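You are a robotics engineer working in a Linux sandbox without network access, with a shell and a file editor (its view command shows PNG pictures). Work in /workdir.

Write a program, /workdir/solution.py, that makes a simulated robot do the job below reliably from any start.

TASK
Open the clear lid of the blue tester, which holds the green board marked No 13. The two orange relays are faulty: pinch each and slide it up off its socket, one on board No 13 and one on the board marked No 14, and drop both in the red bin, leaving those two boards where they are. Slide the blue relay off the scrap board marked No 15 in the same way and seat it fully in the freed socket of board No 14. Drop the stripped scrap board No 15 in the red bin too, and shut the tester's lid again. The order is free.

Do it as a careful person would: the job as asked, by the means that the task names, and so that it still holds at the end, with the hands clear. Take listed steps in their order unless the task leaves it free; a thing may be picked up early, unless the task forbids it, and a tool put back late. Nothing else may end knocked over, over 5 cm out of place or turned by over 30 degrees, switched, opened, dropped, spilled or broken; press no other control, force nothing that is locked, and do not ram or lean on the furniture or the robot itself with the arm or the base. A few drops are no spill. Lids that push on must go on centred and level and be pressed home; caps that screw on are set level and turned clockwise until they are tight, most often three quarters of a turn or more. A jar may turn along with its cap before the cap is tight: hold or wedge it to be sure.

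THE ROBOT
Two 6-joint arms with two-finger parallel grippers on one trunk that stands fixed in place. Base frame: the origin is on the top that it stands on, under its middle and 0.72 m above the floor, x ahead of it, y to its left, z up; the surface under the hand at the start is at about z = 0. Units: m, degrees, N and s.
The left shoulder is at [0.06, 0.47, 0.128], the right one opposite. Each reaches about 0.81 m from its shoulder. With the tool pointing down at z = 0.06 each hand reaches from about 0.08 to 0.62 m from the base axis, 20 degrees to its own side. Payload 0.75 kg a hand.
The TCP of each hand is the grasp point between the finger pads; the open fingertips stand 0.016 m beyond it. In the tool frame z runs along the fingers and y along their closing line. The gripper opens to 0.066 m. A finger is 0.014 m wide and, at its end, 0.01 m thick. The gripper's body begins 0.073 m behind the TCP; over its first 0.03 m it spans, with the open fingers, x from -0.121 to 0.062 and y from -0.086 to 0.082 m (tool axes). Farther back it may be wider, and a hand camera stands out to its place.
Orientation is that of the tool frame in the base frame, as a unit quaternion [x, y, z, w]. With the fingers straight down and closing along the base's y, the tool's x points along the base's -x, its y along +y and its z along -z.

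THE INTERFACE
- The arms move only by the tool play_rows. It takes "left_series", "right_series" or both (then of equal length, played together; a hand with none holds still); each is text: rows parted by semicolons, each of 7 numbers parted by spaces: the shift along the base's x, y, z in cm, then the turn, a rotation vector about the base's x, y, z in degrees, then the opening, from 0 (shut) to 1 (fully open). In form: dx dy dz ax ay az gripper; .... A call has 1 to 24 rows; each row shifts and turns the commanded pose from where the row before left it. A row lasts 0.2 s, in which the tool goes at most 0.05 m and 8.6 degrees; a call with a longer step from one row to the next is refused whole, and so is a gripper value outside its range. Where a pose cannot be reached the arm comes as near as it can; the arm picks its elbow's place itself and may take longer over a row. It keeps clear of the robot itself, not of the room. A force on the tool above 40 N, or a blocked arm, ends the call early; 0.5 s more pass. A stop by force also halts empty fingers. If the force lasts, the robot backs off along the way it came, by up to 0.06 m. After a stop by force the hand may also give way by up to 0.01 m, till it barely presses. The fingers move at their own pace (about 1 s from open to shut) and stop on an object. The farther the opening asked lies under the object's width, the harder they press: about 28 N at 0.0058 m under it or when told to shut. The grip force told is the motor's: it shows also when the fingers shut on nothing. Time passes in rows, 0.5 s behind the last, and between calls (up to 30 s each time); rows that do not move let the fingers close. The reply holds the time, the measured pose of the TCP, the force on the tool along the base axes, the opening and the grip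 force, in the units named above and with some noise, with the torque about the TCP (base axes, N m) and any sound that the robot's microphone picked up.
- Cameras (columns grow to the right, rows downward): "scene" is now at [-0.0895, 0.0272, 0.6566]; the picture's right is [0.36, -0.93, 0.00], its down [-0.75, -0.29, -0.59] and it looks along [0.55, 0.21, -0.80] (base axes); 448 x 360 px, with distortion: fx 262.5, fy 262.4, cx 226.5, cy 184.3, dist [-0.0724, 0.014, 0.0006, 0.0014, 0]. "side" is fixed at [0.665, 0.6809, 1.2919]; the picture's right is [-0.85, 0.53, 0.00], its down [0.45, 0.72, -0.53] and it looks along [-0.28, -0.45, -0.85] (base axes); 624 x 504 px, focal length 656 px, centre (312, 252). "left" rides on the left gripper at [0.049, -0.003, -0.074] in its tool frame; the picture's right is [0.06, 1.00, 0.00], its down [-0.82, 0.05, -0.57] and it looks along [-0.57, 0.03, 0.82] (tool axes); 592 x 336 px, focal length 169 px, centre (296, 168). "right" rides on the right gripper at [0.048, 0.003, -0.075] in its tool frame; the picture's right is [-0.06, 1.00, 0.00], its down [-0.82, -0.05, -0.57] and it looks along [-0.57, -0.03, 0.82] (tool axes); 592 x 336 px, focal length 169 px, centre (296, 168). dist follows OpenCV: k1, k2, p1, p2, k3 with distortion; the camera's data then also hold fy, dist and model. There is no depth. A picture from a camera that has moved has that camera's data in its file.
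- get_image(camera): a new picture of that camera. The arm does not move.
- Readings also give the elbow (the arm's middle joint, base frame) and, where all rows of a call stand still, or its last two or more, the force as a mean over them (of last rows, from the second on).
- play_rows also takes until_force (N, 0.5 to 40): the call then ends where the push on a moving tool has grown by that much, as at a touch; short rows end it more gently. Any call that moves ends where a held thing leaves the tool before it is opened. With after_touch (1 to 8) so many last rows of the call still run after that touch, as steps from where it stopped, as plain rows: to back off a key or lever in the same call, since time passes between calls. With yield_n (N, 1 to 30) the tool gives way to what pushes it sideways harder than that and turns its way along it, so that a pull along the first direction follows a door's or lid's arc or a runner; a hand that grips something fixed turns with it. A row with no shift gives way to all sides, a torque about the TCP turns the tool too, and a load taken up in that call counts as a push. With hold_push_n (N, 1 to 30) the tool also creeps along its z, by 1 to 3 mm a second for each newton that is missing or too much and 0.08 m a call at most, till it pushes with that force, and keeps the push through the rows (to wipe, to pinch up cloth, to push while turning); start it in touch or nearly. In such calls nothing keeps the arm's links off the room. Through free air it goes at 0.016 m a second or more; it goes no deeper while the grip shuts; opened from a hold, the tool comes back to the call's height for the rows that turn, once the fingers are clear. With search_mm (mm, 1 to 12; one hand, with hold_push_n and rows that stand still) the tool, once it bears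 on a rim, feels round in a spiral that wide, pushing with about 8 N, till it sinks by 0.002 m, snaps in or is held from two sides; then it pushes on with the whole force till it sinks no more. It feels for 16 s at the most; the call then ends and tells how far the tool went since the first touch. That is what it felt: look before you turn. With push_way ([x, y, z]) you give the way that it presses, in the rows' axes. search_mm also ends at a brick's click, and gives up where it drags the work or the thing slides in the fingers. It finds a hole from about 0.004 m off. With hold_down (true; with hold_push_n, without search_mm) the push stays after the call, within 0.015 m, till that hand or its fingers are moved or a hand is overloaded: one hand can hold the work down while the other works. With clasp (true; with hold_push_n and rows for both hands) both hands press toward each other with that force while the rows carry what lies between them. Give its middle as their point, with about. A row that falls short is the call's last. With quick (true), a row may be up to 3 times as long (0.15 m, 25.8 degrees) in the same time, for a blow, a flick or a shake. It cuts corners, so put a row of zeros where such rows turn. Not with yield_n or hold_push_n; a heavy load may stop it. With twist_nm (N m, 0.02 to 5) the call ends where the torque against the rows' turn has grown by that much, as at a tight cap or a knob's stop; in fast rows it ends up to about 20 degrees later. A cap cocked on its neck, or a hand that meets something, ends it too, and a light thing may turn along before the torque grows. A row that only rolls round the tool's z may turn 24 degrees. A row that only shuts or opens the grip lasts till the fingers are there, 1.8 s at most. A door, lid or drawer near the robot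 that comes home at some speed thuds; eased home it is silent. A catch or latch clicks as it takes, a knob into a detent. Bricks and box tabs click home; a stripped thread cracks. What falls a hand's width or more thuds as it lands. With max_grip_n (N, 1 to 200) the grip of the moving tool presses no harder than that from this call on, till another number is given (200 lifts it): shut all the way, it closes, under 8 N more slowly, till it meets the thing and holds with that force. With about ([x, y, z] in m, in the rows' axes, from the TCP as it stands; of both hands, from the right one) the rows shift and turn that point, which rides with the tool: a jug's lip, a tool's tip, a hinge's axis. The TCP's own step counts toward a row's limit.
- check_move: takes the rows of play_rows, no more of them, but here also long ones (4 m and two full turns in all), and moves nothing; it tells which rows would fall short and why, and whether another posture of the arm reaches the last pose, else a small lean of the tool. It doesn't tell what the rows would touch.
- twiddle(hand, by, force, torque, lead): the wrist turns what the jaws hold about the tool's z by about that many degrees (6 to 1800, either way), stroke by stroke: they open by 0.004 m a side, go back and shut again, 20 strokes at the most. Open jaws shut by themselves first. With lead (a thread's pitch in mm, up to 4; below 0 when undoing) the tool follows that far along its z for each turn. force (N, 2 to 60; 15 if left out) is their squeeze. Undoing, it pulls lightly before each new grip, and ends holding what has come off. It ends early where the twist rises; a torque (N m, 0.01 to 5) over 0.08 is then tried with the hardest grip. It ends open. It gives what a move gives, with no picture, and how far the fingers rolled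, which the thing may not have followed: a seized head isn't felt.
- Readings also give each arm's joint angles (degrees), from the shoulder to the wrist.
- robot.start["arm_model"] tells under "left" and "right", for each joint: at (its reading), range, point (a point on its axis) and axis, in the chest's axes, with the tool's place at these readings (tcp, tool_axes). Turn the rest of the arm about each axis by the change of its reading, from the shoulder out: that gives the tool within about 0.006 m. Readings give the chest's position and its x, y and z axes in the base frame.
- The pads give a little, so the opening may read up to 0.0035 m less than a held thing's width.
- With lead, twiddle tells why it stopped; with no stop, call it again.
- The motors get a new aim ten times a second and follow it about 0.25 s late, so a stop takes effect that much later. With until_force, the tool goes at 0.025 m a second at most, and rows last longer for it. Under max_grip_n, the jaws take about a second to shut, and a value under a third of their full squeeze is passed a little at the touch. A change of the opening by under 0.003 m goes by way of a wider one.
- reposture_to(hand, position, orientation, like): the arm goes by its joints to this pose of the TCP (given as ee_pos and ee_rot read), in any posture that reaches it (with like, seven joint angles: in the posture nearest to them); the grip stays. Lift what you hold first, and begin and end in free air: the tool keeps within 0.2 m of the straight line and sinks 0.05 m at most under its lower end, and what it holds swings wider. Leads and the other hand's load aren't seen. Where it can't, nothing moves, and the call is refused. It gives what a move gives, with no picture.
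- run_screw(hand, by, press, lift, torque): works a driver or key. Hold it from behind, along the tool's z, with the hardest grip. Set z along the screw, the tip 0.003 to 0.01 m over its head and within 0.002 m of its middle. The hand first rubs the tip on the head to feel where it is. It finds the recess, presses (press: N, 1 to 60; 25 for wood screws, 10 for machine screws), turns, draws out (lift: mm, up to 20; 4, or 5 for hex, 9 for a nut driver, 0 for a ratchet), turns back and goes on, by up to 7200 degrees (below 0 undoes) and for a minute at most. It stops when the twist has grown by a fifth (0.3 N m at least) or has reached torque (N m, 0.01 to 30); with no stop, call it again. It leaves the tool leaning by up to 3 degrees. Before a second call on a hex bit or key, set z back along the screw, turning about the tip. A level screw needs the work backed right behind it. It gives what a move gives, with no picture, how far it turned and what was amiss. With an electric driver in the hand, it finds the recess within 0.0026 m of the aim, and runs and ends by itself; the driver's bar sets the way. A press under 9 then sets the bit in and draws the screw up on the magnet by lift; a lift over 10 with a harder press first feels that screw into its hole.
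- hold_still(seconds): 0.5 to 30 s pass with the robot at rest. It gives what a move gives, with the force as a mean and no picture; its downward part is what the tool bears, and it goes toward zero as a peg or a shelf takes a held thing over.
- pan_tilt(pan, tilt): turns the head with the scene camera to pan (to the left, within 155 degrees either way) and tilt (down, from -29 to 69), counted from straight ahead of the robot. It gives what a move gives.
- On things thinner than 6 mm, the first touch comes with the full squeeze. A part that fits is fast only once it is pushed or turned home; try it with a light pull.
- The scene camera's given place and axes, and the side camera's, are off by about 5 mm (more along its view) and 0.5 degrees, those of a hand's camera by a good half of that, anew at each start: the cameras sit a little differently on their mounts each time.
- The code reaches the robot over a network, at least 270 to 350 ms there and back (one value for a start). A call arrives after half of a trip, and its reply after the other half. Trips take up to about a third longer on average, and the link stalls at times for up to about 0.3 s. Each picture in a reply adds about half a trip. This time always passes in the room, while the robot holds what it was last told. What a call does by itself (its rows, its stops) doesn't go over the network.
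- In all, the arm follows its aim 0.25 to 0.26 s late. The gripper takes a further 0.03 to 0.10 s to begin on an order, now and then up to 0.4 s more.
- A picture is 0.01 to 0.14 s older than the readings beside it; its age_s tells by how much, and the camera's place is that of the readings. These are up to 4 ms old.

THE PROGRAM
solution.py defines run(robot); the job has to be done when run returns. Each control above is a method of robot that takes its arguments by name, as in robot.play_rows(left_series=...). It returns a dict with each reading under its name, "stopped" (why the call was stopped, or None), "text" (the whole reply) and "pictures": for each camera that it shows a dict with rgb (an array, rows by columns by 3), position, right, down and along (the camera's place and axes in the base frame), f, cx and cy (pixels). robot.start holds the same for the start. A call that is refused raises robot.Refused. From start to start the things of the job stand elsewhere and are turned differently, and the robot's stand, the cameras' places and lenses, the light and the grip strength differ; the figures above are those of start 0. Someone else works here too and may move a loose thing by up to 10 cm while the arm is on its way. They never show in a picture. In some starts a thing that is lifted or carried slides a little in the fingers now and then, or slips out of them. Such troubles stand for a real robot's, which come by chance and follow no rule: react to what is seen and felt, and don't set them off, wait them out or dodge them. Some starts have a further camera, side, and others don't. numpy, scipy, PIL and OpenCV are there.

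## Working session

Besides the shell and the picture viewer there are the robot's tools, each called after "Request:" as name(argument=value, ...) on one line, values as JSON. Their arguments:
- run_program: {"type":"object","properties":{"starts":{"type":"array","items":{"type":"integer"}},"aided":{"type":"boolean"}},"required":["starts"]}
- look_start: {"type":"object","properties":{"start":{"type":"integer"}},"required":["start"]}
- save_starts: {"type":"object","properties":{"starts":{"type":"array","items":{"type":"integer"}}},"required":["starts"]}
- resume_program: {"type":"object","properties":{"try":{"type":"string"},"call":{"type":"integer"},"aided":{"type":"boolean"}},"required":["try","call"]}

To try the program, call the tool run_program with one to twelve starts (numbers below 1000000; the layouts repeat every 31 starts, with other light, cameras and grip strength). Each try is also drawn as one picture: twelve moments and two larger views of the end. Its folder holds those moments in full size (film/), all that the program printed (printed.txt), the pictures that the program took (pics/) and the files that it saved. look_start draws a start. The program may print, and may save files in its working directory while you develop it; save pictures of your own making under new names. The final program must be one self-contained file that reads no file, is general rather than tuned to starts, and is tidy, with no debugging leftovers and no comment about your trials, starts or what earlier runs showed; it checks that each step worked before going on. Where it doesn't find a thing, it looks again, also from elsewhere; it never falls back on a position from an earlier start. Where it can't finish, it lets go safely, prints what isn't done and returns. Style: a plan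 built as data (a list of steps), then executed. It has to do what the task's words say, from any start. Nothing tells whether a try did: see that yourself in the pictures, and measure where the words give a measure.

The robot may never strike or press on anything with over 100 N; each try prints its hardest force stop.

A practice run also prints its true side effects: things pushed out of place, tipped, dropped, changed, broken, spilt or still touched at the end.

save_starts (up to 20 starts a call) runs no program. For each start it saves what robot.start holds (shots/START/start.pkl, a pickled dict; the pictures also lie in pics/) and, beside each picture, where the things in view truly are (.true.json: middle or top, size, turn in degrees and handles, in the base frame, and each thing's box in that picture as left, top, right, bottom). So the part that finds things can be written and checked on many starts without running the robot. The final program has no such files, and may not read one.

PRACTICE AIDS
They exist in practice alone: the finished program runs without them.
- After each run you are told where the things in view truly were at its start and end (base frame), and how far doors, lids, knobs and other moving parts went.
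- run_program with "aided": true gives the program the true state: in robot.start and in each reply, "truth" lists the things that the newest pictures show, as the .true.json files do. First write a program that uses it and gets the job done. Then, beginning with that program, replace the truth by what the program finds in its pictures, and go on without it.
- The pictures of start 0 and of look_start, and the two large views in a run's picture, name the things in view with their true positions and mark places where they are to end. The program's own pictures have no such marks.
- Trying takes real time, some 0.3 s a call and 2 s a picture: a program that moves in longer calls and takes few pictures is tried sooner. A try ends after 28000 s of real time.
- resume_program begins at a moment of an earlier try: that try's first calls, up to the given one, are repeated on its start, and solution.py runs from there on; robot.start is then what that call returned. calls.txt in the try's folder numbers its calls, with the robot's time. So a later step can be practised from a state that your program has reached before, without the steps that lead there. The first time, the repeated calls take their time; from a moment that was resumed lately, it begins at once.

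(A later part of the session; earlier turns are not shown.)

```bash
cd /workdir; sed -n 331,660p src/d_job.py
```

```text
            arm.grip(jaws(grip))
            arm.settle(backed(pose @ grip, distance))
        else:
            raise Setback("the fingers close on more than they should")
        self.hold, self.load = inv(arm.tool) @ pose, box
        start = arm.tool
        for height in (0.004, 0.009, LIFT):
            arm.glide(moved(start, (0, 0, height)), step=0.003)

    def laden_body(self, sag=0.0):
        """Points of the gripper and of what it carries, in the tool's frame."""
        load = placed(self.hold, lattice(self.load)) + (0, 0, sag)
        return np.vstack([self.arm.body(self.arm.opening / JAW_SPAN), load])

    def carry(self, goal):
        """Takes the carried thing to a pose of the tool, low over the bench and over what stands on it."""
        arm, body = self.arm, self.laden_body(SAG)
        way = [moved(tool, (0, 0, CARRY_HEIGHT - tool[2, 3])) for tool in (arm.tool, *arm.way_to(goal, 0)[1:])]
        way = [way[0], *between(way, 0.02)]
        lifts = np.array([self.cleared(tool, body)[2, 3] - CARRY_HEIGHT for tool in way])
        ramps = 0.025 * (np.abs(np.arange(len(way)) - np.arange(len(way))[:, None]) - 1).clip(0)
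        way = [arm.eased(moved(tool, (0, 0, lift))) for tool, lift in zip(way, (lifts - ramps).max(1))]
        way.append(arm.eased(goal))
        arm.glide(*(arm.way_to(goal) if arm.strain(*way) else way))

    def set_down(self, tool):
        """Puts the carried thing on the nearest spot with room to grip it again, the tool turned like this one."""
        arm, blocks = self.arm, self.blocks()[1:]
        tool = moved(tool, -tool[:3, 3])
        tool[2, 3] = -placed(tool @ self.hold, lattice(self.load))[:, 2].min()
        room = np.vstack([placed(tool, self.laden_body()), placed(tool, arm.body(1.0)), lattice(ELBOW_ROOM),
                          placed(pointing((0.01, 0, 0.03), lean=15), arm.body(1.0))])
        spot = min(SPOTS, key=lambda spot: 50 * crowding(room + spot, blocks) + norm(spot - arm.tool[:3, 3]))
        self.carry(moved(tool, spot + (0, 0, 0.02)))
        arm.glide(moved(tool, spot), step=0.004, free=False)
        self.let_go()
        arm.glide(backed(arm.tool, 0.05), step=0.015)

    def carry_over_bin(self, aim):
        self.watch_bin()
        self.carry(aim())
        if self.watch_bin():
            self.carry(aim())

    def let_go(self, room=0.016):
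        self.hold = None
        self.arm.grip(min(1.0, (self.arm.opening + room) / JAW_SPAN))

    def regroup(self):
        """Gets clear after a setback, keeping hold of what is still carried."""
        if self.hold is None or self.arm.empty:
            self.let_go(0.024)
        with suppress(Setback):
            self.arm.glide(self.arm.eased(backed(self.arm.tool, 0.06 if self.hold is None else 0.02)),
                           step=0.015, free=False)

    # ---- relays

    def pull_relay(self, number):
        """Pinches a board's relay and slides it up off its socket."""
        colour = self.sockets[number]

        def locate(_):
            view = self.sight(number)
            if self.socket_holds(view, self.boards[number]) != colour:
                del self.sockets[number]
                raise Setback(f"no {colour} relay shows on board No {number}")
            if colour == "blue":
                self.label = label_of(view, self.seat(number))
            return self.seat(number)

        try:
            self.pick(self.seat(number), relay_grips(self.seat(number), axes=[1]), RELAY_HALF, locate, RELAY_BOX)
        finally:
            if self.arm.jaws == 0:
                del self.sockets[number]
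        board = fit_board(self.hand_view(), self.boards[number])
        if board is None or apart(board, self.boards[number])[0] > 0.008:
            self.arm.glide(moved(self.arm.tool, (0, 0, -LIFT)), step=0.003, free=False)
            self.let_go()
            raise Setback(f"board No {number} does not show in its place under the lifted relay")

    def pick_stray(self, relay, grips, colour):
        """Picks up a relay that lies loose at about this pose."""
        def locate(last):
            view = self.hand_view()
            score = self.astray(view, colour)
            seen, _ = fit_outline(view, score, RELAY, last, (0.01, 0.01, 0.01, 2, 2, 2), (16, 10, 5, 2.5, 2))
            if overlap(view, score, RELAY, seen) < 0.7:
                raise Setback(f"the {colour} relay is no longer where it was seen")
            return self.rested(view, seen, colour)

        self.pick(relay, grips, RELAY_HALF, locate, RELAY_BOX)

    def fetch_blue_relay(self, target):
        """Picks up the fallen blue relay, rolling it over on the bench until its label is on top."""
        arm = self.arm
        for _ in range(8):
            relay = self.find_stray("blue")
            if relay is None:
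                raise Impasse("the blue relay was not found")
            relay = max((relay @ frame(turn=(roll, 0, 0)) for roll in range(0, 360, 90)), key=lambda pose: pose[2, 2])
            upright = self.blue_relay(self.view_from_above(relay, 0.065), relay)
            if upright is None:
                self.pick_stray(relay, relay_grips(relay, axes=[0] if tilt_of(relay) < 35 else [1, 2], best_lean=15),
                                "blue")
                self.set_down(pointing((0, 0, 0), lean=-48))
                continue
            self.pick_stray(upright, relay_grips(upright, axes=[1]), "blue")
            above = self.over_socket(target, (0, 0, 0.012))
            if not arm.strain(*arm.way_to(above)) and not crowding(placed(above, arm.body(0.5)), self.blocks()):
                return
            self.set_down(inv(self.hold))
        raise Impasse("the blue relay could not be set upright")

    # ---- steps

    def survey(self):
        self.arm.grip(1.0)
        for number in (14, 15, 13):
            if number not in self.boards:
                self.search(number)
        view = self.hand_view()
        brightness = np.maximum(view.rgb, self.robot.start["pictures"]["left"]["rgb"]).max(-1)
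        mount = fit_mount(view, self.arm.tool, brightness)
        if mount is None:
            raise Setback("the fingers were not made out")
        self.mount = mount
        self.watch_bin()

    def swing_lid(self, goal):
        arm = self.arm
        arm.travel(self.above_lid())
        arm.grip(0.36)
        self.see_lid()
        tester = self.boards[13]
        arm.settle(bar_grip(tester, self.lid), within=0.002)
        arm.grip(0.0, force=15)
        end = goal if goal else -1.5
        arm.glide(*(bar_grip(tester, angle) for angle in np.linspace(self.lid, end + np.sign(self.lid - end) * 6, 24)))
        arm.glide(bar_grip(tester, end), step=0.002, free=False)
        arm.grip(0.36)
        self.lid = goal
        arm.glide(arm.eased(backed(bar_grip(tester, goal), 0.06)), step=0.015)
        self.see_lid()
        arm.glide(self.above_lid())
        if abs(self.lid - goal) > (5 if goal else 1.5):
            raise Setback(f"the lid stands at {self.lid:.0f} degrees")

    def scrap_relay(self, number):
        arm, spot = self.arm, 0.015 if self.binned else -0.045

        def over(z):
            return self.along_bin((spot, 0, 0)) @ pointing((0, 0, z))

        if number in self.sockets:
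            if number == 13 and self.lid < LID_OPEN - 10:
                raise Impasse("the lid is not open")
            self.pull_relay(number)
        elif self.hold is None:
            stray = self.find_stray("orange")
            if stray is None and not self.gained_relay():
                raise Impasse("the relay shows neither in the bin nor on the bench")
            if stray is None:
                return
            self.pick_stray(stray, relay_grips(stray), "orange")
        self.carry_over_bin(lambda: over(TRAVEL_HEIGHT))
        self.see_bin()
        arm.glide(arm.eased(over(0.11)), step=0.02)
        self.let_go(0.012)
        if not self.gained_relay():
            raise Setback("the relay does not show in the bin")

    def gained_relay(self):
        """Whether the bin holds more orange than when this was last so."""
        area = self.area_in_bin("orange")
        gained = area > self.binned + 0.0005
        if gained:
            self.binned = area
        return gained

    def is_seated(self, number):
        """Whether the blue relay sits fully in a board's socket."""
        above = self.seat(number) @ pointing((0, 0, 0.06))
        self.sockets.pop(number, None)
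        self.arm.travel(above, height=0.08 if apart(above, self.arm.tool)[0] < 0.04 else TRAVEL_HEIGHT)
        relay = self.blue_relay(self.sight(number), self.seat(number))
        if relay is not None and (np.abs(self.foot(number, relay)) < (0.004, 0.004, 0.0028)).all():
            self.sockets[number] = "blue"
        return number in self.sockets

    def foot(self, number, relay):
        """By how much each corner of a relay's foot is off its place in a board's socket."""
        return placed(inv(self.seat(number)) @ relay, RELAY_FOOT) - RELAY_FOOT

    def over_socket(self, number, shift):
        """The tool's pose that holds the carried relay so far off its place in a board's socket."""
        return self.seat(number) @ frame(shift) @ inv(self.hold)

    def enter_socket(self, number):
        """Lines the carried relay up over a socket and dips it, in one place after another, until it goes in."""
        aim, drift, lined_up = next(self.probes), np.zeros(2), False
        for _ in range(40):
            relay = self.blue_relay(self.sight(number), self.arm.tool @ self.hold)
            if relay is None:
                self.empty_hand()
                raise Setback("the blue relay's label does not show")
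            self.hold = inv(self.arm.tool) @ relay
            foot = self.foot(number, relay)
            across, high = foot[:, :2], foot[:, 2].max()
            if np.abs(across).max() < 0.003 and high < SOCKET_DEPTH - 0.0012:
                return
            if lined_up:
                drift = np.clip(drift + 0.4 * (across.mean(0) - aim), -0.0015, 0.0015)
                aim = next(self.probes)
            lined_up = np.abs(across - aim).max() < 0.0008 and high < SOCKET_DEPTH + 0.004
            if lined_up:
                self.arm.glide(self.over_socket(number, (*aim - drift, 0.003)), step=0.003, free=False)
            else:
                self.arm.glide(self.over_socket(number, (*aim, 0.0083)), step=0.003)
        raise Setback("the blue relay does not go into the socket")

    def move_relay(self, source, target):
        arm = self.arm
        if self.sockets.get(target) == "orange":
            raise Impasse(f"the socket of board No {target} is not free")
        if source in self.sockets:
            self.pull_relay(source)
        elif self.hold is None:
            if self.is_seated(target):
                return
            self.fetch_blue_relay(target)
        self.carry(self.over_socket(target, (0, 0, 0.03)))
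        self.enter_socket(target)
        arm.glide(self.over_socket(target, (0, 0, -0.003)), step=0.002, free=False)
        arm.glide(arm.tool, free=False)
        self.let_go(0.02)
        arm.glide(backed(arm.tool, 0.03), step=0.008)
        if not self.is_seated(target):
            raise Setback("the blue relay is not seated")

    def scrap_board(self, number):
        arm = self.arm
        if number in self.sockets:
            raise Impasse(f"board No {number} is not stripped")

        def locate(_):
            self.sight(number)
            return self.boards[number]

        def over(z, aside=0.0):
            board = self.along_bin((-0.01, 0, z)) @ frame(turn=(0, 0, turn))
            return board @ frame((-aside * np.sign(inv(self.hold)[0, 3]), 0, 0)) @ inv(self.hold)

        if self.hold is None:
            if self.load is BOARD_BOX and self.area_in_bin("green") > 0.005:
                return
            self.search(number)
            board = self.boards[number]
            if self.in_bin(board):
                return
            grips = tipped_grips(board, [pointing(place, spin=90) for place in CAPACITORS], 90)
            self.pick(board, grips, CAPACITOR_HALF, locate, BOARD_BOX)
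        turn = -90 if (inv(self.hold)[:3, 0] @ (0, 1, 0)) < 0 else 90
        self.carry_over_bin(lambda: over(0.17, aside=0.012))
        board = fit_board(self.see_bin(), arm.tool @ self.hold)
        if board is not None:
            self.hold = inv(arm.tool) @ board
        arm.settle(arm.eased(over(0.15)), within=0.003, step=0.02)
        arm.glide(arm.eased(over(0.09)), step=0.01)
        self.let_go(0.008)
        if self.area_in_bin("green") < 0.005:
            raise Setback(f"board No {number} does not show in the bin")

    def withdraw(self):
        self.arm.travel(pointing(ASIDE))

    def empty_hand(self):
        if self.hold is not None:
            self.set_down(frame(turn=(0, 0, heading(self.arm.tool @ self.hold))) @ inv(self.hold))

    def perform(self, step, *arguments):
        """Runs a step, and again after a setback; tells whether it was done."""
        for _ in range(TRIES):
            try:
                if self.upset:
                    self.regroup()
                self.upset = False
                self.arm.anchor(anew=True)
                step(self, *arguments)
                return True
            except (Setback, self.robot.Refused, np.linalg.LinAlgError) as setback:
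                print(f"  setback: {setback}")
                self.upset = True
                if isinstance(setback, Impasse):
                    break
        return False


# What is to be done, the step that does it, and whether all later steps depend on it.
PLAN = [
    ("find the boards and the bin", (Job.survey,), True),
    ("open the tester's lid", (Job.swing_lid, LID_OPEN), False),
    ("drop the relay of board No 13 in the bin", (Job.scrap_relay, 13), False),
    ("shut the tester's lid", (Job.swing_lid, 0), False),
    ("drop the relay of board No 14 in the bin", (Job.scrap_relay, 14), False),
    ("seat the blue relay on board No 14", (Job.move_relay, 15, 14), False),
    ("drop board No 15 in the bin", (Job.scrap_board, 15), False),
    ("see that the blue relay is still seated", (Job.move_relay, 15, 14), False),
    ("take the hand clear", (Job.withdraw,), False),
]


def run(robot):
    job, undone = Job(robot), []
    for index, (name, step, vital) in enumerate(PLAN):
        print(name)
        if not job.perform(*step):
            job.perform(Job.empty_hand)
            undone += [later for later, _, _ in PLAN[index:]] if vital else [name]
            if vital:
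                break
    print("Not done: " + "; ".join(undone) if undone else "All done.")
```

```bash
cd /workdir; cat src/b_vision.py
```

```text
# ---------------------------------------------------------------- geometry

inv = np.linalg.inv
norm = np.linalg.norm


def frame(shift=(0, 0, 0), turn=(0, 0, 0)):
    """The pose with this shift and this rotation vector."""
    pose = np.eye(4)
    pose[:3, :3] = cv2.Rodrigues(np.radians(np.array(turn, float)))[0]
    pose[:3, 3] = shift
    return pose


def placed(pose, points):
    return np.asarray(points) @ pose[:3, :3].T + pose[:3, 3]


def turn_of(pose):
    return Rotation.from_matrix(pose[:3, :3]).as_rotvec(degrees=True)


def heading(pose):
    return np.degrees(np.arctan2(pose[1, 0], pose[0, 0]))


def moved(pose, shift):
    """The pose shifted along the base's axes."""
    return frame(shift) @ pose


def pointing(place, lean=0, spin=0):
    """A tool pose with the fingers down; lean tips the wrist toward +x and spin turns the jaws from y."""
    return frame(place, (0, lean, 0)) @ frame(turn=(0, 0, spin)) @ frame(turn=(0, 180, 0))


def backed(tool, distance):
    return tool @ frame((0, 0, -distance))


def tilt_of(pose):
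    return np.degrees(np.arccos(np.clip(pose[2, 2], -1, 1)))


def at_height(points, z):
    return np.column_stack([points, np.full(len(points), z)])


def apart(pose, other):
    """The distance and the angle between two poses."""
    return norm((pose - other)[:3, 3]), norm(turn_of(pose @ inv(other)))


def between(poses, step):
    """Poses at most a step apart on the straight way through these, without the first."""
    for here, goal in zip(poses, poses[1:]):
        shift, turn = (goal - here)[:3, 3], turn_of(goal @ inv(here))
        count = int(max(norm(shift) / step, norm(turn) / min(8, 200 * step))) + 1
        for share in np.arange(1, count + 1) / count:
            yield frame(here[:3, 3] + share * shift, share * turn) @ moved(here, -here[:3, 3])


def lattice(*boxes):
    """Points that fill these boxes."""
    sides = [[np.linspace(low, high, int((high - low) / 0.013) + 2) for low, high in zip(*box)] for box in boxes]
    return np.array([point for side in sides for point in itertools.product(*side)])


def crowding(points, blocks):
    """By how much these points fall short of the margin, summed over blocks: (pose, box)."""
    total = 0.0
    for pose, (low, high) in blocks:
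        local = placed(inv(pose), points)
        total += max(0.0, MARGIN - np.maximum(low - local, local - high).max(1).min())
    return total


# ---------------------------------------------------------------- vision

def blur(image, sigma):
    return cv2.GaussianBlur(image, (0, 0), sigma)


def tint(rgb, colour):
    """How strongly each pixel has this colour, whatever its brightness: above 0 where it has."""
    r, g, b = np.moveaxis(rgb, -1, 0)
    excess = {"green": np.minimum(g - r, 2.5 * (g - b)) - 0.08 * g,
              "red": r - np.maximum(g, b) - 3 * np.abs(g - b) - 0.15 * r,
              "orange": np.minimum(np.maximum(0.48 * r - b, 0.71 * r - g), 3 * np.minimum(r - g, g - b) - 0.33 * r),
              "blue": b - g - 0.22 * b}[colour]
    return excess / (rgb.max(-1) + 20)


class View:
    """A picture, freed of its colour cast, together with the pose of the camera that took it."""

    def __init__(self, picture):
        rgb = picture["rgb"].astype(np.float32)
        greys = rgb[(np.ptp(rgb, axis=-1) < 0.35 * rgb.max(-1)) & (rgb.max(-1) < 245)]
        self.rgb = rgb / np.median(greys / greys.mean(1, keepdims=True), 0)
        self.focal = np.array([picture["f"], picture.get("fy", picture["f"])])
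        self.centre = np.array([picture["cx"], picture["cy"]]) - 0.5
        self.dist = np.array(picture.get("dist", np.zeros(5)), float)
        axes = np.column_stack([picture["right"], picture["down"], picture["along"]])
        self.camera = frame(picture["position"], Rotation.from_matrix(axes).as_rotvec(degrees=True))

    def project(self, points):
        """The pixels (column, row) at which these points show."""
        local = placed(inv(self.camera), points)
        x, y = np.moveaxis(local[..., :2] / np.maximum(local[..., 2:], 1e-3), -1, 0)
        if self.dist.any():
            k1, k2, p1, p2, k3 = self.dist
            r = np.minimum(x * x + y * y, 2.5)
            gain = 1 + r * (k1 + r * (k2 + r * k3))
            x, y = (x * gain + 2 * p1 * x * y + p2 * (r + 2 * x * x),
                    y * gain + 2 * p2 * x * y + p1 * (r + 2 * y * y))
        return np.stack([x, y], -1) * self.focal + self.centre

    def on_level(self, pixel, z):
        """The point at height z that shows at this pixel."""
        lens = np.array([[self.focal[0], 0, self.centre[0]], [0, self.focal[1], self.centre[1]], [0, 0, 1]])
        ray = cv2.undistortPoints(np.array([[pixel]], float), lens, self.dist)
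        ray = self.camera[:3, :3] @ np.append(ray, 1)
        return self.camera[:3, 3] + ray * (z - self.camera[2, 3]) / min(ray[2], -1e-3)

    def flat(self, plane, half, step):
        """The picture redrawn on a plane's xy, and the place in that plane of each cell."""
        cells = np.stack(np.meshgrid(*(np.arange(-h, h, step) for h in half), [0.0], indexing="ij"), -1)[:, :, 0]
        pixels = self.project(placed(plane, cells)).clip(-9, 9999).astype(np.float32)
        return cv2.remap(self.rgb, pixels, None, cv2.INTER_CUBIC).clip(0, 255), cells[..., :2]


def sample(image, pixels):
    return map_coordinates(image, [pixels[..., 1], pixels[..., 0]], float, order=1, cval=np.nan)


def adjust(pose, misfit, spread, scale, first):
    """The pose that makes most of misfit(pose) small, held to the first guess by spread (m, degrees)."""
    def trial(x):
        return first @ frame(*(x * spread).reshape(2, 3))

    offset = inv(first) @ pose
    x = np.r_[offset[:3, 3], turn_of(offset)] / spread
    for _ in range(5):
        error = misfit(trial(x)) / scale
        slope = np.array([misfit(trial(x + 1e-3 * axis)) / scale - error for axis in np.eye(6)]) / 1e-3
        weighted = slope / (1 + error ** 2)
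        x -= np.linalg.solve(weighted @ slope.T + np.eye(6), weighted @ error + x)
    return trial(x)


def bright_spots(image, cells, size):
    """Where round bright spots of this radius lie on green, strongest first."""
    step = cells[0, 1, 1] - cells[0, 0, 1]
    s = blur(image[..., 0], 0.7 * size / step) - blur(image[..., 0], 1.6 * size / step)
    around = blur(image, 4 * size / step)
    peak = (s == cv2.dilate(s, np.ones((7, 7)))) & (s > 1.5) & (around[..., 1] > around[..., 0] + 8)
    i, j = np.nonzero(np.pad(peak[1:-1, 1:-1], 1))
    gi, gj = (s[i + 1, j] - s[i - 1, j]) / 2, (s[i, j + 1] - s[i, j - 1]) / 2
    ii, jj = s[i + 1, j] + s[i - 1, j] - 2 * s[i, j], s[i, j + 1] + s[i, j - 1] - 2 * s[i, j]
    ij = (s[i + 1, j + 1] + s[i - 1, j - 1] - s[i + 1, j - 1] - s[i - 1, j + 1]) / 4
    det = ii * jj - ij ** 2
    spots = cells[i, j] - step * np.column_stack([jj * gi - ij * gj, ii * gj - ij * gi]) / (det[:, None] + 1e-9)
    is_round = det > 0.15 * (ii + jj) ** 2
    return spots[is_round][np.argsort(-s[i, j][is_round])]


def likely_layings(spots, reach, turn):
    """The shifts, turns and scales that lay most of a board's dots on these spots."""
    weight = 1 / np.sqrt(cKDTree(spots).query_ball_point(spots, 0.006, return_length=True))
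    edges = np.arange(-reach, reach, 0.0007)
    found = []
    for angle, scale in itertools.product(np.arange(-turn, turn + 1, 2.0), np.arange(0.92, 1.09, 0.027)):
        laid = scale * BOARD_DOTS @ frame(turn=(0, 0, angle))[:2, :2].T
        gaps = (spots[:, None] - laid).reshape(-1, 2)
        bins = ((gaps + reach) / 0.0007).astype(int)
        inside = (np.abs(gaps) < reach - 0.0007).all(1)
        votes = np.bincount(bins[inside] @ (len(edges), 1), np.repeat(weight, len(laid))[inside], len(edges) ** 2)
        votes = votes.reshape(len(edges), -1).astype(np.float32)
        votes = blur(votes, 1.2) - blur(votes, 5)
        i, j = np.unravel_index(votes.argmax(), votes.shape)
        found.append((votes[i, j], edges[[i, j]] + 0.00035, angle, scale))
    return [laying[1:] for laying in sorted(found, key=lambda laying: -laying[0])[:4]]


def match_marks(view, board, first, groups, radii):
    """Fits the board's marks to the spots seen; gives its pose and the number of marks that agree."""
    for radius in radii:
        points, pixels = [], []
        for marks, seen in groups:
            if len(seen):
                marks = at_height(marks, BOARD_TOP)
                shown = view.project(placed(board, marks))
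                size = norm(view.project(placed(board, marks + (0, radius, 0))) - shown, axis=1)
                gap, nearest = cKDTree(seen).query(shown)
                points.append(marks[gap < size])
                pixels.append(seen[nearest[gap < size]])
        points, pixels = np.concatenate(points), np.concatenate(pixels)
        if len(points) < 8:
            return board, 0
        board = adjust(board, lambda pose: (view.project(placed(pose, points)) - pixels).ravel(),
                       (0.05, 0.05, 0.01, 3, 3, 20), max(0.2, 300 * radius), first)
    return board, int((norm(view.project(placed(board, points)) - pixels, axis=1) < 0.45).sum())


def fit_board(view, guess, reach=0.035, turn=12):
    """A board's pose from the dots and corner pads printed on it, or None."""
    def marks_seen(board, margin):
        top = board @ frame((0, 0, BOARD_TOP))
        image, cells = view.flat(top, BOARD_HALF + margin, 0.0003)
        dots, pads = bright_spots(image, cells, 0.00056)[:450], bright_spots(image, cells, 0.0016)[:60]
        return dots, [(marks, view.project(placed(top, at_height(spots, 0))))
                      for marks, spots in ((BOARD_DOTS, dots), (BOARD_PADS, pads))]

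    dots, groups = marks_seen(guess, reach)
    if len(dots) < 20:
        return None
    fits = []
    for shift, angle, scale in likely_layings(dots, reach, turn):
        board = guess @ frame((*shift, 0), (0, 0, angle))
        board[:3, 3] += (view.camera[:3, 3] - board[:3, 3]) * (1 - 1 / scale)
        fits.append(match_marks(view, board, board, groups, (0.002, 0.002, 0.0014, 0.001)))
    board = max(fits, key=lambda fit: fit[1])[0]
    board, count = match_marks(view, board, board, marks_seen(board, 0.003)[1], (0.001, 0.001, 0.0006))
    return board if count >= 20 else None


def silhouette(view, shape, pose):
    """The pixels that a shape (a list of convex solids) covers."""
    mask = np.zeros(view.rgb.shape[:2], np.uint8)
    for solid in shape:
        pixels = view.project(placed(pose, solid)).clip(-4000, 4000)
        cv2.fillConvexPoly(mask, cv2.convexHull(np.int32(16 * pixels)), 1, shift=4)
    return mask


def outline(view, shape, pose):
    """Points of a shape that lie on its outline in the picture, with the outward direction there."""
    points, normals = [], []
    for solid in shape:
        pixels = view.project(placed(pose, solid))
        ring = cv2.convexHull(pixels.astype(np.float32), returnPoints=False).ravel()
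        for a, b in zip(ring, np.roll(ring, -1)):
            along = pixels[b] - pixels[a]
            shares = np.linspace(0.07, 0.93, min(80, int(norm(along) / 2.5)))
            points += [solid[a] + share * (solid[b] - solid[a]) for share in shares]
            normals += [np.array([along[1], -along[0]]) / (norm(along) + 1e-9)] * len(shares)
    points, normals = np.reshape(points, (-1, 3)), np.reshape(normals, (-1, 2))
    beyond = view.project(placed(pose, points)) + 2.5 * normals
    free = sample(silhouette(view, shape, pose).astype(float), beyond) < 0.1
    return points[free], normals[free]


def fit_outline(view, score, shape, pose, spread, reaches):
    """Lays a shape's outline where score falls from 1 to 0; gives the pose and the share that fits."""
    first, share = pose, 0.0
    for reach in reaches:
        points, normals = outline(view, shape, pose)
        pixels = view.project(placed(pose, points))
        steps = np.arange(-reach - 1.5, reach + 1.6, 0.25)
        profile = sample(score, pixels[:, None] + steps[:, None] * normals[:, None])
        fall, steps = np.nan_to_num(profile[:, :-12] - profile[:, 12:]), steps[6:-6]
        if not len(points) or (fall.max(1) > 0.3).sum() < 12:
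            return pose, 0.0
        best = (fall * (1 - 0.4 * np.abs(steps) / reach)).argmax(1)
        height = fall[np.arange(len(best)), best]
        weight = np.maximum(fall - height[:, None] / 2, 0) * (np.abs(steps - steps[best, None]) < 2.5) + 1e-9
        edge = (pixels * normals).sum(1) + weight @ steps / weight.sum(1)

        def misfit(trial):
            return ((view.project(placed(trial, points)) * normals).sum(1) - edge)[height > 0.3]

        pose = adjust(pose, misfit, spread, max(0.5, reach / 5), first)
        share = (np.abs(misfit(pose)) < 1).sum() / max(20, np.isfinite(profile).all(1).sum())
    return pose, share


def coloured(view, colour):
    """A score that is 1 on this colour and 0 off it."""
    return np.clip(0.5 + tint(view.rgb, colour) / 0.25, 0, 1)


def overlap(view, score, shape, pose, patch=False):
    """How well a shape's silhouette and a patch of colour cover each other, from 0 to 1."""
    mask = silhouette(view, shape, pose) > 0
    return (mask & (score > 0.5)).sum() / max(1, (mask | patch).sum())


def grown(mask, pixels):
    return cv2.dilate(mask.astype(np.uint8), np.ones((2 * pixels + 1,) * 2)) > 0


def patches(score, least):
    """The patches of at least so many pixels where score is high, largest first: (mask, middle)."""
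    count, labels, stats, middles = cv2.connectedComponentsWithStats((score > 0.5).astype(np.uint8))
    order = sorted(range(1, count), key=lambda k: -stats[k, cv2.CC_STAT_AREA])
    return [(labels == k, middles[k]) for k in order if stats[k, cv2.CC_STAT_AREA] >= least]


FLAT = (0.1, 0.1, 1e-5, 1e-3, 1e-3, 40)


def find_bin(view):
    """The red bin's pose from a picture that shows all of it, or None."""
    score = coloured(view, "red")
    for patch, middle in patches(score, 500)[:2]:
        patch = binary_fill_holes(patch)
        guesses = [frame((*view.on_level(middle, 0.06)[:2], 0), (0, 0, yaw)) for yaw in range(0, 360, 30)]
        poses = [fit_outline(view, score, BIN, guess, FLAT, (16, 10, 6, 3, 2))[0] for guess in guesses]
        covers = [overlap(view, np.maximum(score, patch), BIN, pose, patch) for pose in poses]
        if max(covers) > 0.84:
            return poses[int(np.argmax(covers))]
    return None


def solid(score):
    """The score with its nearly convex patches filled out, over a relay's pins and print and to its pale edge."""
    score = cv2.morphologyEx(score, cv2.MORPH_CLOSE, np.ones((5, 5)))
    for patch, _ in patches(score, 100):
        hull = np.zeros(patch.shape, np.uint8)
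        cv2.fillConvexPoly(hull, cv2.convexHull(np.argwhere(patch.T)), 1)
        if patch.sum() > 0.65 * hull.sum():
            score = np.maximum(score, hull)
    return (score + cv2.dilate(score, np.ones((3, 3)))) / 2


def find_relays(view, score):
    """The poses of relays that show whole where score is high, however they lie; the likeliest first."""
    lyings = [frame(turn=(0, 0, yaw)) @ frame(turn=(0, pitch, 0)) for yaw, pitch in
              ((0, 0), (30, 0), (60, 0), (90, 0), (120, 0), (150, 0), (0, 90), (45, 90))]
    fits = []
    for (patch, middle), lying in itertools.product(patches(score, 150)[:10], lyings):
        place = view.on_level(middle, 0.03)
        size = silhouette(view, RELAY, moved(lying, place)).sum() / patch.sum()
        place += (place - view.camera[:3, 3]) * (np.sqrt(size) - 1)
        if -0.07 < place[2] < 0.14 and (np.abs(place[:2] - WORK_MIDDLE) < WORK_HALF).all():
            pose, share = fit_outline(view, score, RELAY, moved(lying, place), (0.02, 0.02, 0.02, 5, 5, 15),
                                      (10, 6, 4, 2, 2))
            cover = overlap(view, score, RELAY, pose, patch)
            if cover > 0.78:
                fits.append((cover + 0.1 * share - 0.1 * norm(pose[2, :3] - lying[2, :3]), pose))
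    return [pose for _, pose in sorted(fits, key=lambda fit: -fit[0])]


def label_of(view, relay):
    """The white print on top of a blue relay, as it shows if the relay has this pose."""
    pixels = view.project(placed(relay, RELAY_LABEL))
    return np.nan_to_num(sample(view.rgb[..., 0], pixels) / (sample(view.rgb[..., 2], pixels) + 15))


def fit_label(view, label, guess):
    """The blue relay's pose from its print as seen before, or None."""
    def strokes(image, sigma):
        detail = blur(image, sigma) - blur(image, 3 * sigma + 2)
        return detail[::2, ::2].ravel() / (detail.std() + 1e-6)

    pose = guess
    for sigma in (4, 4, 2, 1):
        wanted = strokes(label, sigma)
        pose = adjust(pose, lambda trial: strokes(label_of(view, trial), sigma) - wanted,
                      (0.005, 0.003, 0.005, 3, 10, 3), 1.0, guess)
    return pose if (strokes(label_of(view, pose), 1) * wanted).mean() > 0.7 else None


def green_places(view, z):
    """Where boards seem to lie at height z, clearest first."""
    step = 0.005
    image, cells = view.flat(frame((*WORK_MIDDLE, z)), WORK_HALF, step)
    green = blur((tint(image, "green") > 0).astype(np.float32), 0.035 / step)
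    peaks = (green == cv2.dilate(green, np.ones((17, 17)))) & (green > 0.2)
    return cells[peaks][np.argsort(-green[peaks])] + WORK_MIDDLE


def lid_pose(tester, angle):
    """The frame of the lid's handle bar when the lid stands at this angle."""
    return tester @ frame(HINGE, (0, angle, 0)) @ frame(BAR - HINGE)


def fit_lid(view, tester, expected):
    """The lid's angle, from where its dark handle shows (first sought near the angle expected), or None."""
    light = np.log(view.rgb.max(-1) + 10)
    along = np.linspace(-1, 1, 21)[:, None] * (0, BAR_HALF, 0)
    angles, contrasts = np.arange(-2, 88, 0.5), []
    for angle in angles:
        bar = placed(lid_pose(tester, angle), along)
        side = np.cross(bar[0] - bar[-1], bar - view.camera[:3, 3])
        side /= norm(side, axis=1, keepdims=True)
        left, right, *core = (sample(light, view.project(bar + side * shift))
                              for shift in (-0.0058, 0.0058, -0.0025, 0, 0.0025))
        contrasts.append(np.nan_to_num(np.minimum(left, right) - np.mean(core, 0)).clip(-0.3, 0.8).mean())
    for reach in (10, 90):
        near = np.where(np.abs(angles - expected) < reach, contrasts, 0)
        if near.max() > 0.24:
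            return angles[near.argmax()]
    return None


def fit_mount(view, tool, brightness):
    """Where the hand camera truly sits on the tool, from the outline of the open fingers, or None."""
    darkness = 1 - np.clip((brightness - 50) / 90, 0, 1)
    seen, share = fit_outline(view, darkness, OPEN_FINGERS, tool, (0.005, 0.005, 0.004, 0.01, 0.01, 0.01),
                              (14, 8, 4, 2, 2))
    return inv(seen) @ view.camera if share > 0.45 else None
```

```bash
cd /workdir; cat src/z_roll.py; cat tools/tr.sh; W=330 tools/tr.sh 026_start13 98 150 a | head -150
```

```text
# puts the blue relay down gently and has it rolled over once round
PLAN=[p for p in PLAN if 'lid' not in p[0] and 'No 13' not in p[0] and 'board No 15' not in p[0]]
def prepare(job):
    if 15 in job.sockets: job.pull_relay(15)
    job.empty_hand()
    relay=job.find_stray('blue')
    relay = max((relay @ frame(turn=(roll, 0, 0)) for roll in range(0, 360, 90)), key=lambda pose: pose[2, 2])
    job.pick_stray(relay, relay_grips(relay, axes=[0], best_lean=15), "blue")
    job.set_down(pointing((0, 0, 0), lean=-48))
PLAN.insert(2,('prepare',(prepare,),True))
wrap(Job,'set_down',lambda r,s,t:builtins.print(f"#{LOG.n} set down at",s.arm.tool[:3,3]*1000))
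#!/bin/bash
# tr.sh run from to [all]
f=/workdir/runs/$1/trace.txt
pat="TEXT\|truth\| to \["; [ "$4" = m ] && pat="truth"; [ "$4" = t ] && pat="TEXT\| to \["; [ "$4" = a ] && pat="zzzz"
awk -v a=${2:-0} -v b=${3:-9999} '{n=substr($1,2)+0; if(n>=a&&n<=b)print}' $f | grep -v "$pat" | cut -c1-${W:-170}
#98 t225  to [181.  264.5  56.4] lean 19 err [-0.6  0.7 -0.5][-0.1  0.1 -0.2] op 65.3
#99 t225       truth relay[0.392, 0.472, 0.069]-90.0/0 relay[0.193, -0.062, 0.019]-89.0/0 relay[0.168, 0.268, 0.016]159.0/90 circu[0.38, 0.149, 0.01]-90.0/0 circu[0.22, 0.149, 0.01]-90.0/0 circu[0.39, 0.42, 0.062]-90.0/0
#99 t225     present 0.93
#100 t228  to [173.3 265.3  31.4] lean 24 err [ 0.1 -0.1 -0.2][-0.  -0.2 -0.1] op 65.3
#102 t232  to [173.6 265.1  35.3] lean 24 err [1.4 0.5 0. ][ 0.1 -0.2 -0.2] op 49.0
#103 t234  to [173.6 265.1  40.3] lean 24 err [ 0.5  0.2 -0.3][-0.2 -0.   0. ] op 49.0
#104 t238  to [173.6 265.1  71.3] lean 24 err [0.3 1.1 0. ][ 0.1 -0.3 -0. ] op 49.0
#105 t245 TEXT ['heard: thud', 'stopped in row 19 (left hand): the held thing left the tool; the commanded pose is now the measured one']
#105 t245 ==   setback: stopped in row 19 (left hand): the held thing left the tool; the commanded pose is now the measured one
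#108 t251  to [110.  274.7 213.3] lean 36 err [-0.8  0.4 -0.7][0.4 0.3 0. ] op 24.0
#110 t256  to [219.4 200.5  76.6] lean 0 err [ 0.3 -0.4 -0.7][-0.   0.1  0.1] op 24.0
#111 t256       truth relay[0.392, 0.472, 0.069]-90.0/0 relay[0.193, -0.062, 0.019]-89.0/0 relay[0.112, 0.161, 0.015]14.0/180 circu[0.38, 0.149, 0.01]-90.0/0 circu[0.22, 0.149, 0.01]-90.0/0 circu[0.39, 0.42, 0.062]-90.0/0
#111 t256     board 73 [0.1 0.3 0.1][-0.  0.  0.]
#111 t256     label None
#111 t256     label None
#111 t256     label None
#111 t256     label None
#113 t263  to [220.1 200.5 190. ] lean 0 err [-0.2  0.1 -0.6][0.1 0.2 0.1] op 66.0
#114 t263       truth relay[0.392, 0.472, 0.069]-90.0/0 relay[0.193, -0.062, 0.019]-89.0/0 relay[0.112, 0.161, 0.015]14.0/180 circu[0.38, 0.149, 0.01]-90.0/0 circu[0.22, 0.149, 0.01]-90.0/0 circu[0.39, 0.42, 0.062]-90.0/0
#115 t266  to [229.9 200.6 210. ] lean 0 err [-1.9  0.7  0.5][ 0.1 -0.  -0.1] op 66.0
#116 t266       truth relay[0.392, 0.472, 0.069]-90.0/0 relay[0.193, -0.062, 0.019]-89.0/0 relay[0.112, 0.161, 0.015]14.0/180 circu[0.38, 0.149, 0.01]-90.0/0 circu[0.22, 0.149, 0.01]-90.0/0 circu[0.39, 0.42, 0.062]-90.0/0
#117 t266       truth relay[0.392, 0.472, 0.069]-90.0/0 relay[0.193, -0.062, 0.019]-89.0/0 relay[0.112, 0.161, 0.015]14.0/180 circu[0.38, 0.149, 0.01]-90.0/0 circu[0.22, 0.149, 0.01]-90.0/0 circu[0.39, 0.42, 0.062]-90.0/0
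#118 t270  to [180.  158.6 210. ] lean 0 err [0.7 1.8 1. ][ 0.  -0.1  0.2] op 66.0
#119 t270       truth relay[0.392, 0.472, 0.069]-90.0/0 relay[0.193, -0.062, 0.019]-89.0/0 relay[0.112, 0.161, 0.015]14.0/180 circu[0.38, 0.149, 0.01]-90.0/0 circu[0.22, 0.149, 0.01]-90.0/0
#120 t270       truth relay[0.392, 0.472, 0.069]-90.0/0 relay[0.193, -0.062, 0.019]-89.0/0 relay[0.112, 0.161, 0.015]14.0/180 circu[0.38, 0.149, 0.01]-90.0/0 circu[0.22, 0.149, 0.01]-90.0/0
#121 t274  to [103.6 164.1 135.6] lean 0 err [ 0.3 -1.  -0.1][ 0.  -0.1  0.2] op 66.0
#122 t274       truth relay[0.392, 0.472, 0.069]-90.0/0 relay[0.193, -0.062, 0.019]-89.0/0 relay[0.112, 0.161, 0.015]14.0/180 circu[0.38, 0.149, 0.01]-90.0/0 circu[0.22, 0.149, 0.01]-90.0/0
#122 t274     stray [106.7 164.1  22. ][  1.3  -0.4 104.6]
#123 t278  to [101.7 164.1  87. ] lean 0 err [ 0.3 -2.   3.6][-0.6 -0.  -0.1] op 66.0
#124 t278       truth relay[0.392, 0.472, 0.069]-90.0/0 relay[0.193, -0.062, 0.019]-89.0/0 relay[0.112, 0.161, 0.015]14.0/180 circu[0.38, 0.149, 0.01]-90.0/0 circu[0.22, 0.149, 0.01]-90.0/0
#124 t278     label None
#124 t278     label None
#124 t278     label None
#124 t278     label None
#125 t284  to [128.3 168.3  92. ] lean 15 err [-0.3 -0.1  0.1][ 0.1 -0.2 -0.2] op 66.0
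#127 t286       truth relay[0.392, 0.472, 0.069]-90.0/0 relay[0.193, -0.062, 0.019]-89.0/0 relay[0.112, 0.161, 0.015]14.0/180 circu[0.38, 0.149, 0.01]-90.0/0 circu[0.22, 0.149, 0.01]-90.0/0
#127 t286     present 0.95
#128 t289  to [121.7 162.1  58.1] lean 14 err [ 0.8  0.  -0.2][ 0.2  0.1 -0. ] op 66.0
#129 t289       truth relay[0.392, 0.472, 0.069]-90.0/0 relay[0.193, -0.062, 0.019]-89.0/0 relay[0.112, 0.161, 0.015]14.0/180 circu[0.38, 0.149, 0.01]-90.0/0 circu[0.22, 0.149, 0.01]-90.0/0
#129 t289     present 0.95
#130 t292  to [115.6 161.5  32.4] lean 12 err [-0.7 -0.4  0.8][-0.2  0.2 -0. ] op 66.0
#132 t295  to [114.9 161.   37.4] lean 12 err [ 0.2  0.1 -1.8][0.5 0.1 0.1] op 48.8
#133 t298  to [114.9 161.   42.4] lean 12 err [-0.2 -1.  -0.1][-0.   0.1 -0. ] op 48.8
#134 t302  to [114.9 161.   73.4] lean 12 err [ 0.   0.5 -0.8][-0.  -0.  -0.1] op 48.8
#136 t311  to [140.  275.   52.1] lean 48 err [-0.4  0.3 -2.7][ 0.1  0.3 -0. ] op 48.8
#137 t313 TEXT ["left hand out of reach, approached as far as the arm can: row 6 (row 6: the arm would meet the robot's body; short by 0.003 m and 0.0 degrees)"]
#137 t313 ==   setback: the arm fell short of its aim
#139 t316  to [124.8 273.9  49. ] lean 48 err [-1.2 -0.3  1.3][-0.6  0.5 -0.1] op 48.8
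#142 t328  to [219.3 195.2  59.7] lean 15 err [-0.7  0.4  1.7][-0.1 -0.   0.1] op 48.8
#143 t328       truth relay[0.392, 0.472, 0.069]-90.0/0 relay[0.193, -0.062, 0.019]-89.0/0 relay[0.221, 0.2, 0.045]-90.0/178 circu[0.38, 0.149, 0.01]-90.0/0 circu[0.22, 0.149, 0.01]-90.0/0 circu[0.39, 0.42, 0.062]-90.0/0
#143 t328     board 61 [-0.5  1.4 -0.6][0.3 0.6 0.2]
#143 t328     label None
#143 t328     label None
#143 t328     label None
#143 t328     label None
#144 t335  to [140.  275.   48.1] lean 15 err [0.  0.6 1.9][-0.3 -0.2 -0.3] op 48.8
#145 t338  to [140.  275.   28.1] lean 15 err [-0.1 -0.9  3.5][ 0.1 -0.  -0.1] op 48.8
#147 t343  to [140.2 261.1  80. ] lean 15 err [-0.8  0.   1.9][-0.5 -0.  -0. ] op 65.2
#147 t343 ==   setback: the blue relay's label does not show
#149 t347  to [139.7 246.2 140. ] lean 14 err [ 0.2  0.4 -0.1][-0.2 -0.  -0. ] op 65.2
```

```bash
cd /workdir; cat runs/026_start13/printed.txt; cat src/z_dev.py; ls runs/026_start13
```

```text
#53   setback: stopped in row 12 (left hand): the held thing left the tool; the commanded pose is now the measured
#81 set down at [120.7 273.8  66. ]
#105   setback: stopped in row 19 (left hand): the held thing left the tool; the commanded pose is now the measured
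#137   setback: the arm fell short of its aim
#147 set down at [139.4 261.1  81.9]
#147   setback: the blue relay's label does not show
#177   setback: the arm fell short of its aim
#187 set down at [421.6  82.7  72.3]
#187   setback: the blue relay's label does not show
#222   setback: the arm fell short of its aim
#231 set down at [141.7 266.3  85.3]
#231   setback: the blue relay's label does not show
#261   setback: the arm fell short of its aim
#269 set down at [157.2 273.7  79.5]
#295   setback: the arm fell short of its aim
#304 set down at [139.1 261.9  82.8]
#304   setback: the blue relay's label does not show
#334   setback: the arm fell short of its aim
#344 set down at [418.2  80.2  71.7]
#344   setback: the blue relay's label does not show
#377   setback: the arm fell short of its aim
#386 set down at [204.  222.2  93.6]
#386   setback: the blue relay's label does not show
#418 set down at [101.1 272.6  71.6]
#441   setback: the arm fell short of its aim
#451 set down at [138.3 258.1  80. ]
#451   setback: the blue relay's label does not show
#456 Not done: seat the blue relay on board No 14; see that the blue relay is still seated


import builtins
np.set_printoptions(precision=1, suppress=True, linewidth=200)
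_F=open('trace.txt','w')
class LOG: time=0; n=0; count=0; share=0
def T(*a): builtins.print(f"#{LOG.n} t{LOG.time:.0f}",*a,file=_F,flush=True)
def print(*a):
    T('==',*a)
    if ('setback' in a[0] and 'test' != a[0][-4:]) or 'done' in a[0]: builtins.print(f"#{LOG.n}",a[0][:110])
def P(p): return 'None' if p is None else f"{p[:3,3]*1000}{turn_of(p)}"
def D(p,q): return 'None' if p is None else f"{(p-q)[:3,3]*1000}{turn_of(p@inv(q))}"
def wrap(owner,name,after):
    f=owner[name] if isinstance(owner,dict) else getattr(owner,name)
    def g(*a,**k):
        r=f(*a,**k); after(r,*a,**k); return r
    owner.__setitem__(name,g) if isinstance(owner,dict) else setattr(owner,name,g)
G=globals()
wrap(Arm,'glide',lambda r,s,*t,**k:T(' to',t[-1][:3,3]*1000,'lean %.0f'%(180-tilt_of(t[-1])),'err',D(s.tool,t[-1]),'op %.1f'%(s.opening*1000)))
wrap(G,'match_marks',lambda r,*a:setattr(LOG,'count',r[1]))
wrap(G,'fit_outline',lambda r,*a:setattr(LOG,'share',r[1]))
wrap(G,'fit_board',lambda r,v,g,**k:T('    board',LOG.count,D(r,g) if not k else P(r)))
wrap(G,'fit_lid',lambda r,*a:T('    lid',r))
wrap(G,'fit_mount',lambda r,*a:T('    mount',P(r),LOG.share))
wrap(G,'fit_label',lambda r,v,l,g:T('    label',D(r,g)))
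wrap(Bench,'watch_bin',lambda r,s:T('    watch_bin',r,'%.2f'%LOG.share,P(s.bin)))
wrap(Bench,'see_bin',lambda r,s:T('    see_bin','%.2f'%(LOG.share),P(s.bin)))
wrap(Bench,'area_in_bin',lambda r,s,c:T('    area %.4f'%r))
wrap(Bench,'find_stray',lambda r,s,c:T('    stray',P(r)))
wrap(Job,'foot',lambda r,*a:T('    foot',r.mean(0)*1000,'off %.1f high %.1f'%(np.abs(r[:,:2]).max()*1000,r[:,2].max()*1000)))
wrap(G,'overlap',lambda r,*a:len(a)==4 and T('    present %.2f'%r))
class Proxy:
    def __init__(s, robot): s.r=robot; s.start=robot.start; s.Refused=robot.Refused
    def __getattr__(s, name):
        def call(**kw):
            r=getattr(s.r,name)(**kw); LOG.n+=1; LOG.time=r.get('time',LOG.time)
            extra=[l for l in r['text'].split('\n') if not l.startswith(('stops so','left_','right_','chest','head','time','left joints'))]
            if name!='get_image' and extra: T("TEXT",extra)
            if name=='get_image' and r.get('truth'): T('      truth',' '.join(f"{t['name'][:5]}{t['centre']}{t.get('yaw',t.get('now'))}/{t.get('tilt','')}" for t in r['truth'] if t['name'] in('relay','circuit board') and t['centre'][1]>-0.18))
            return r
        return call
_run=run
def run(robot): _run(Proxy(robot))
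calls.txt
film
film.png
pics
printed.txt
solution.py
trace.txt
```

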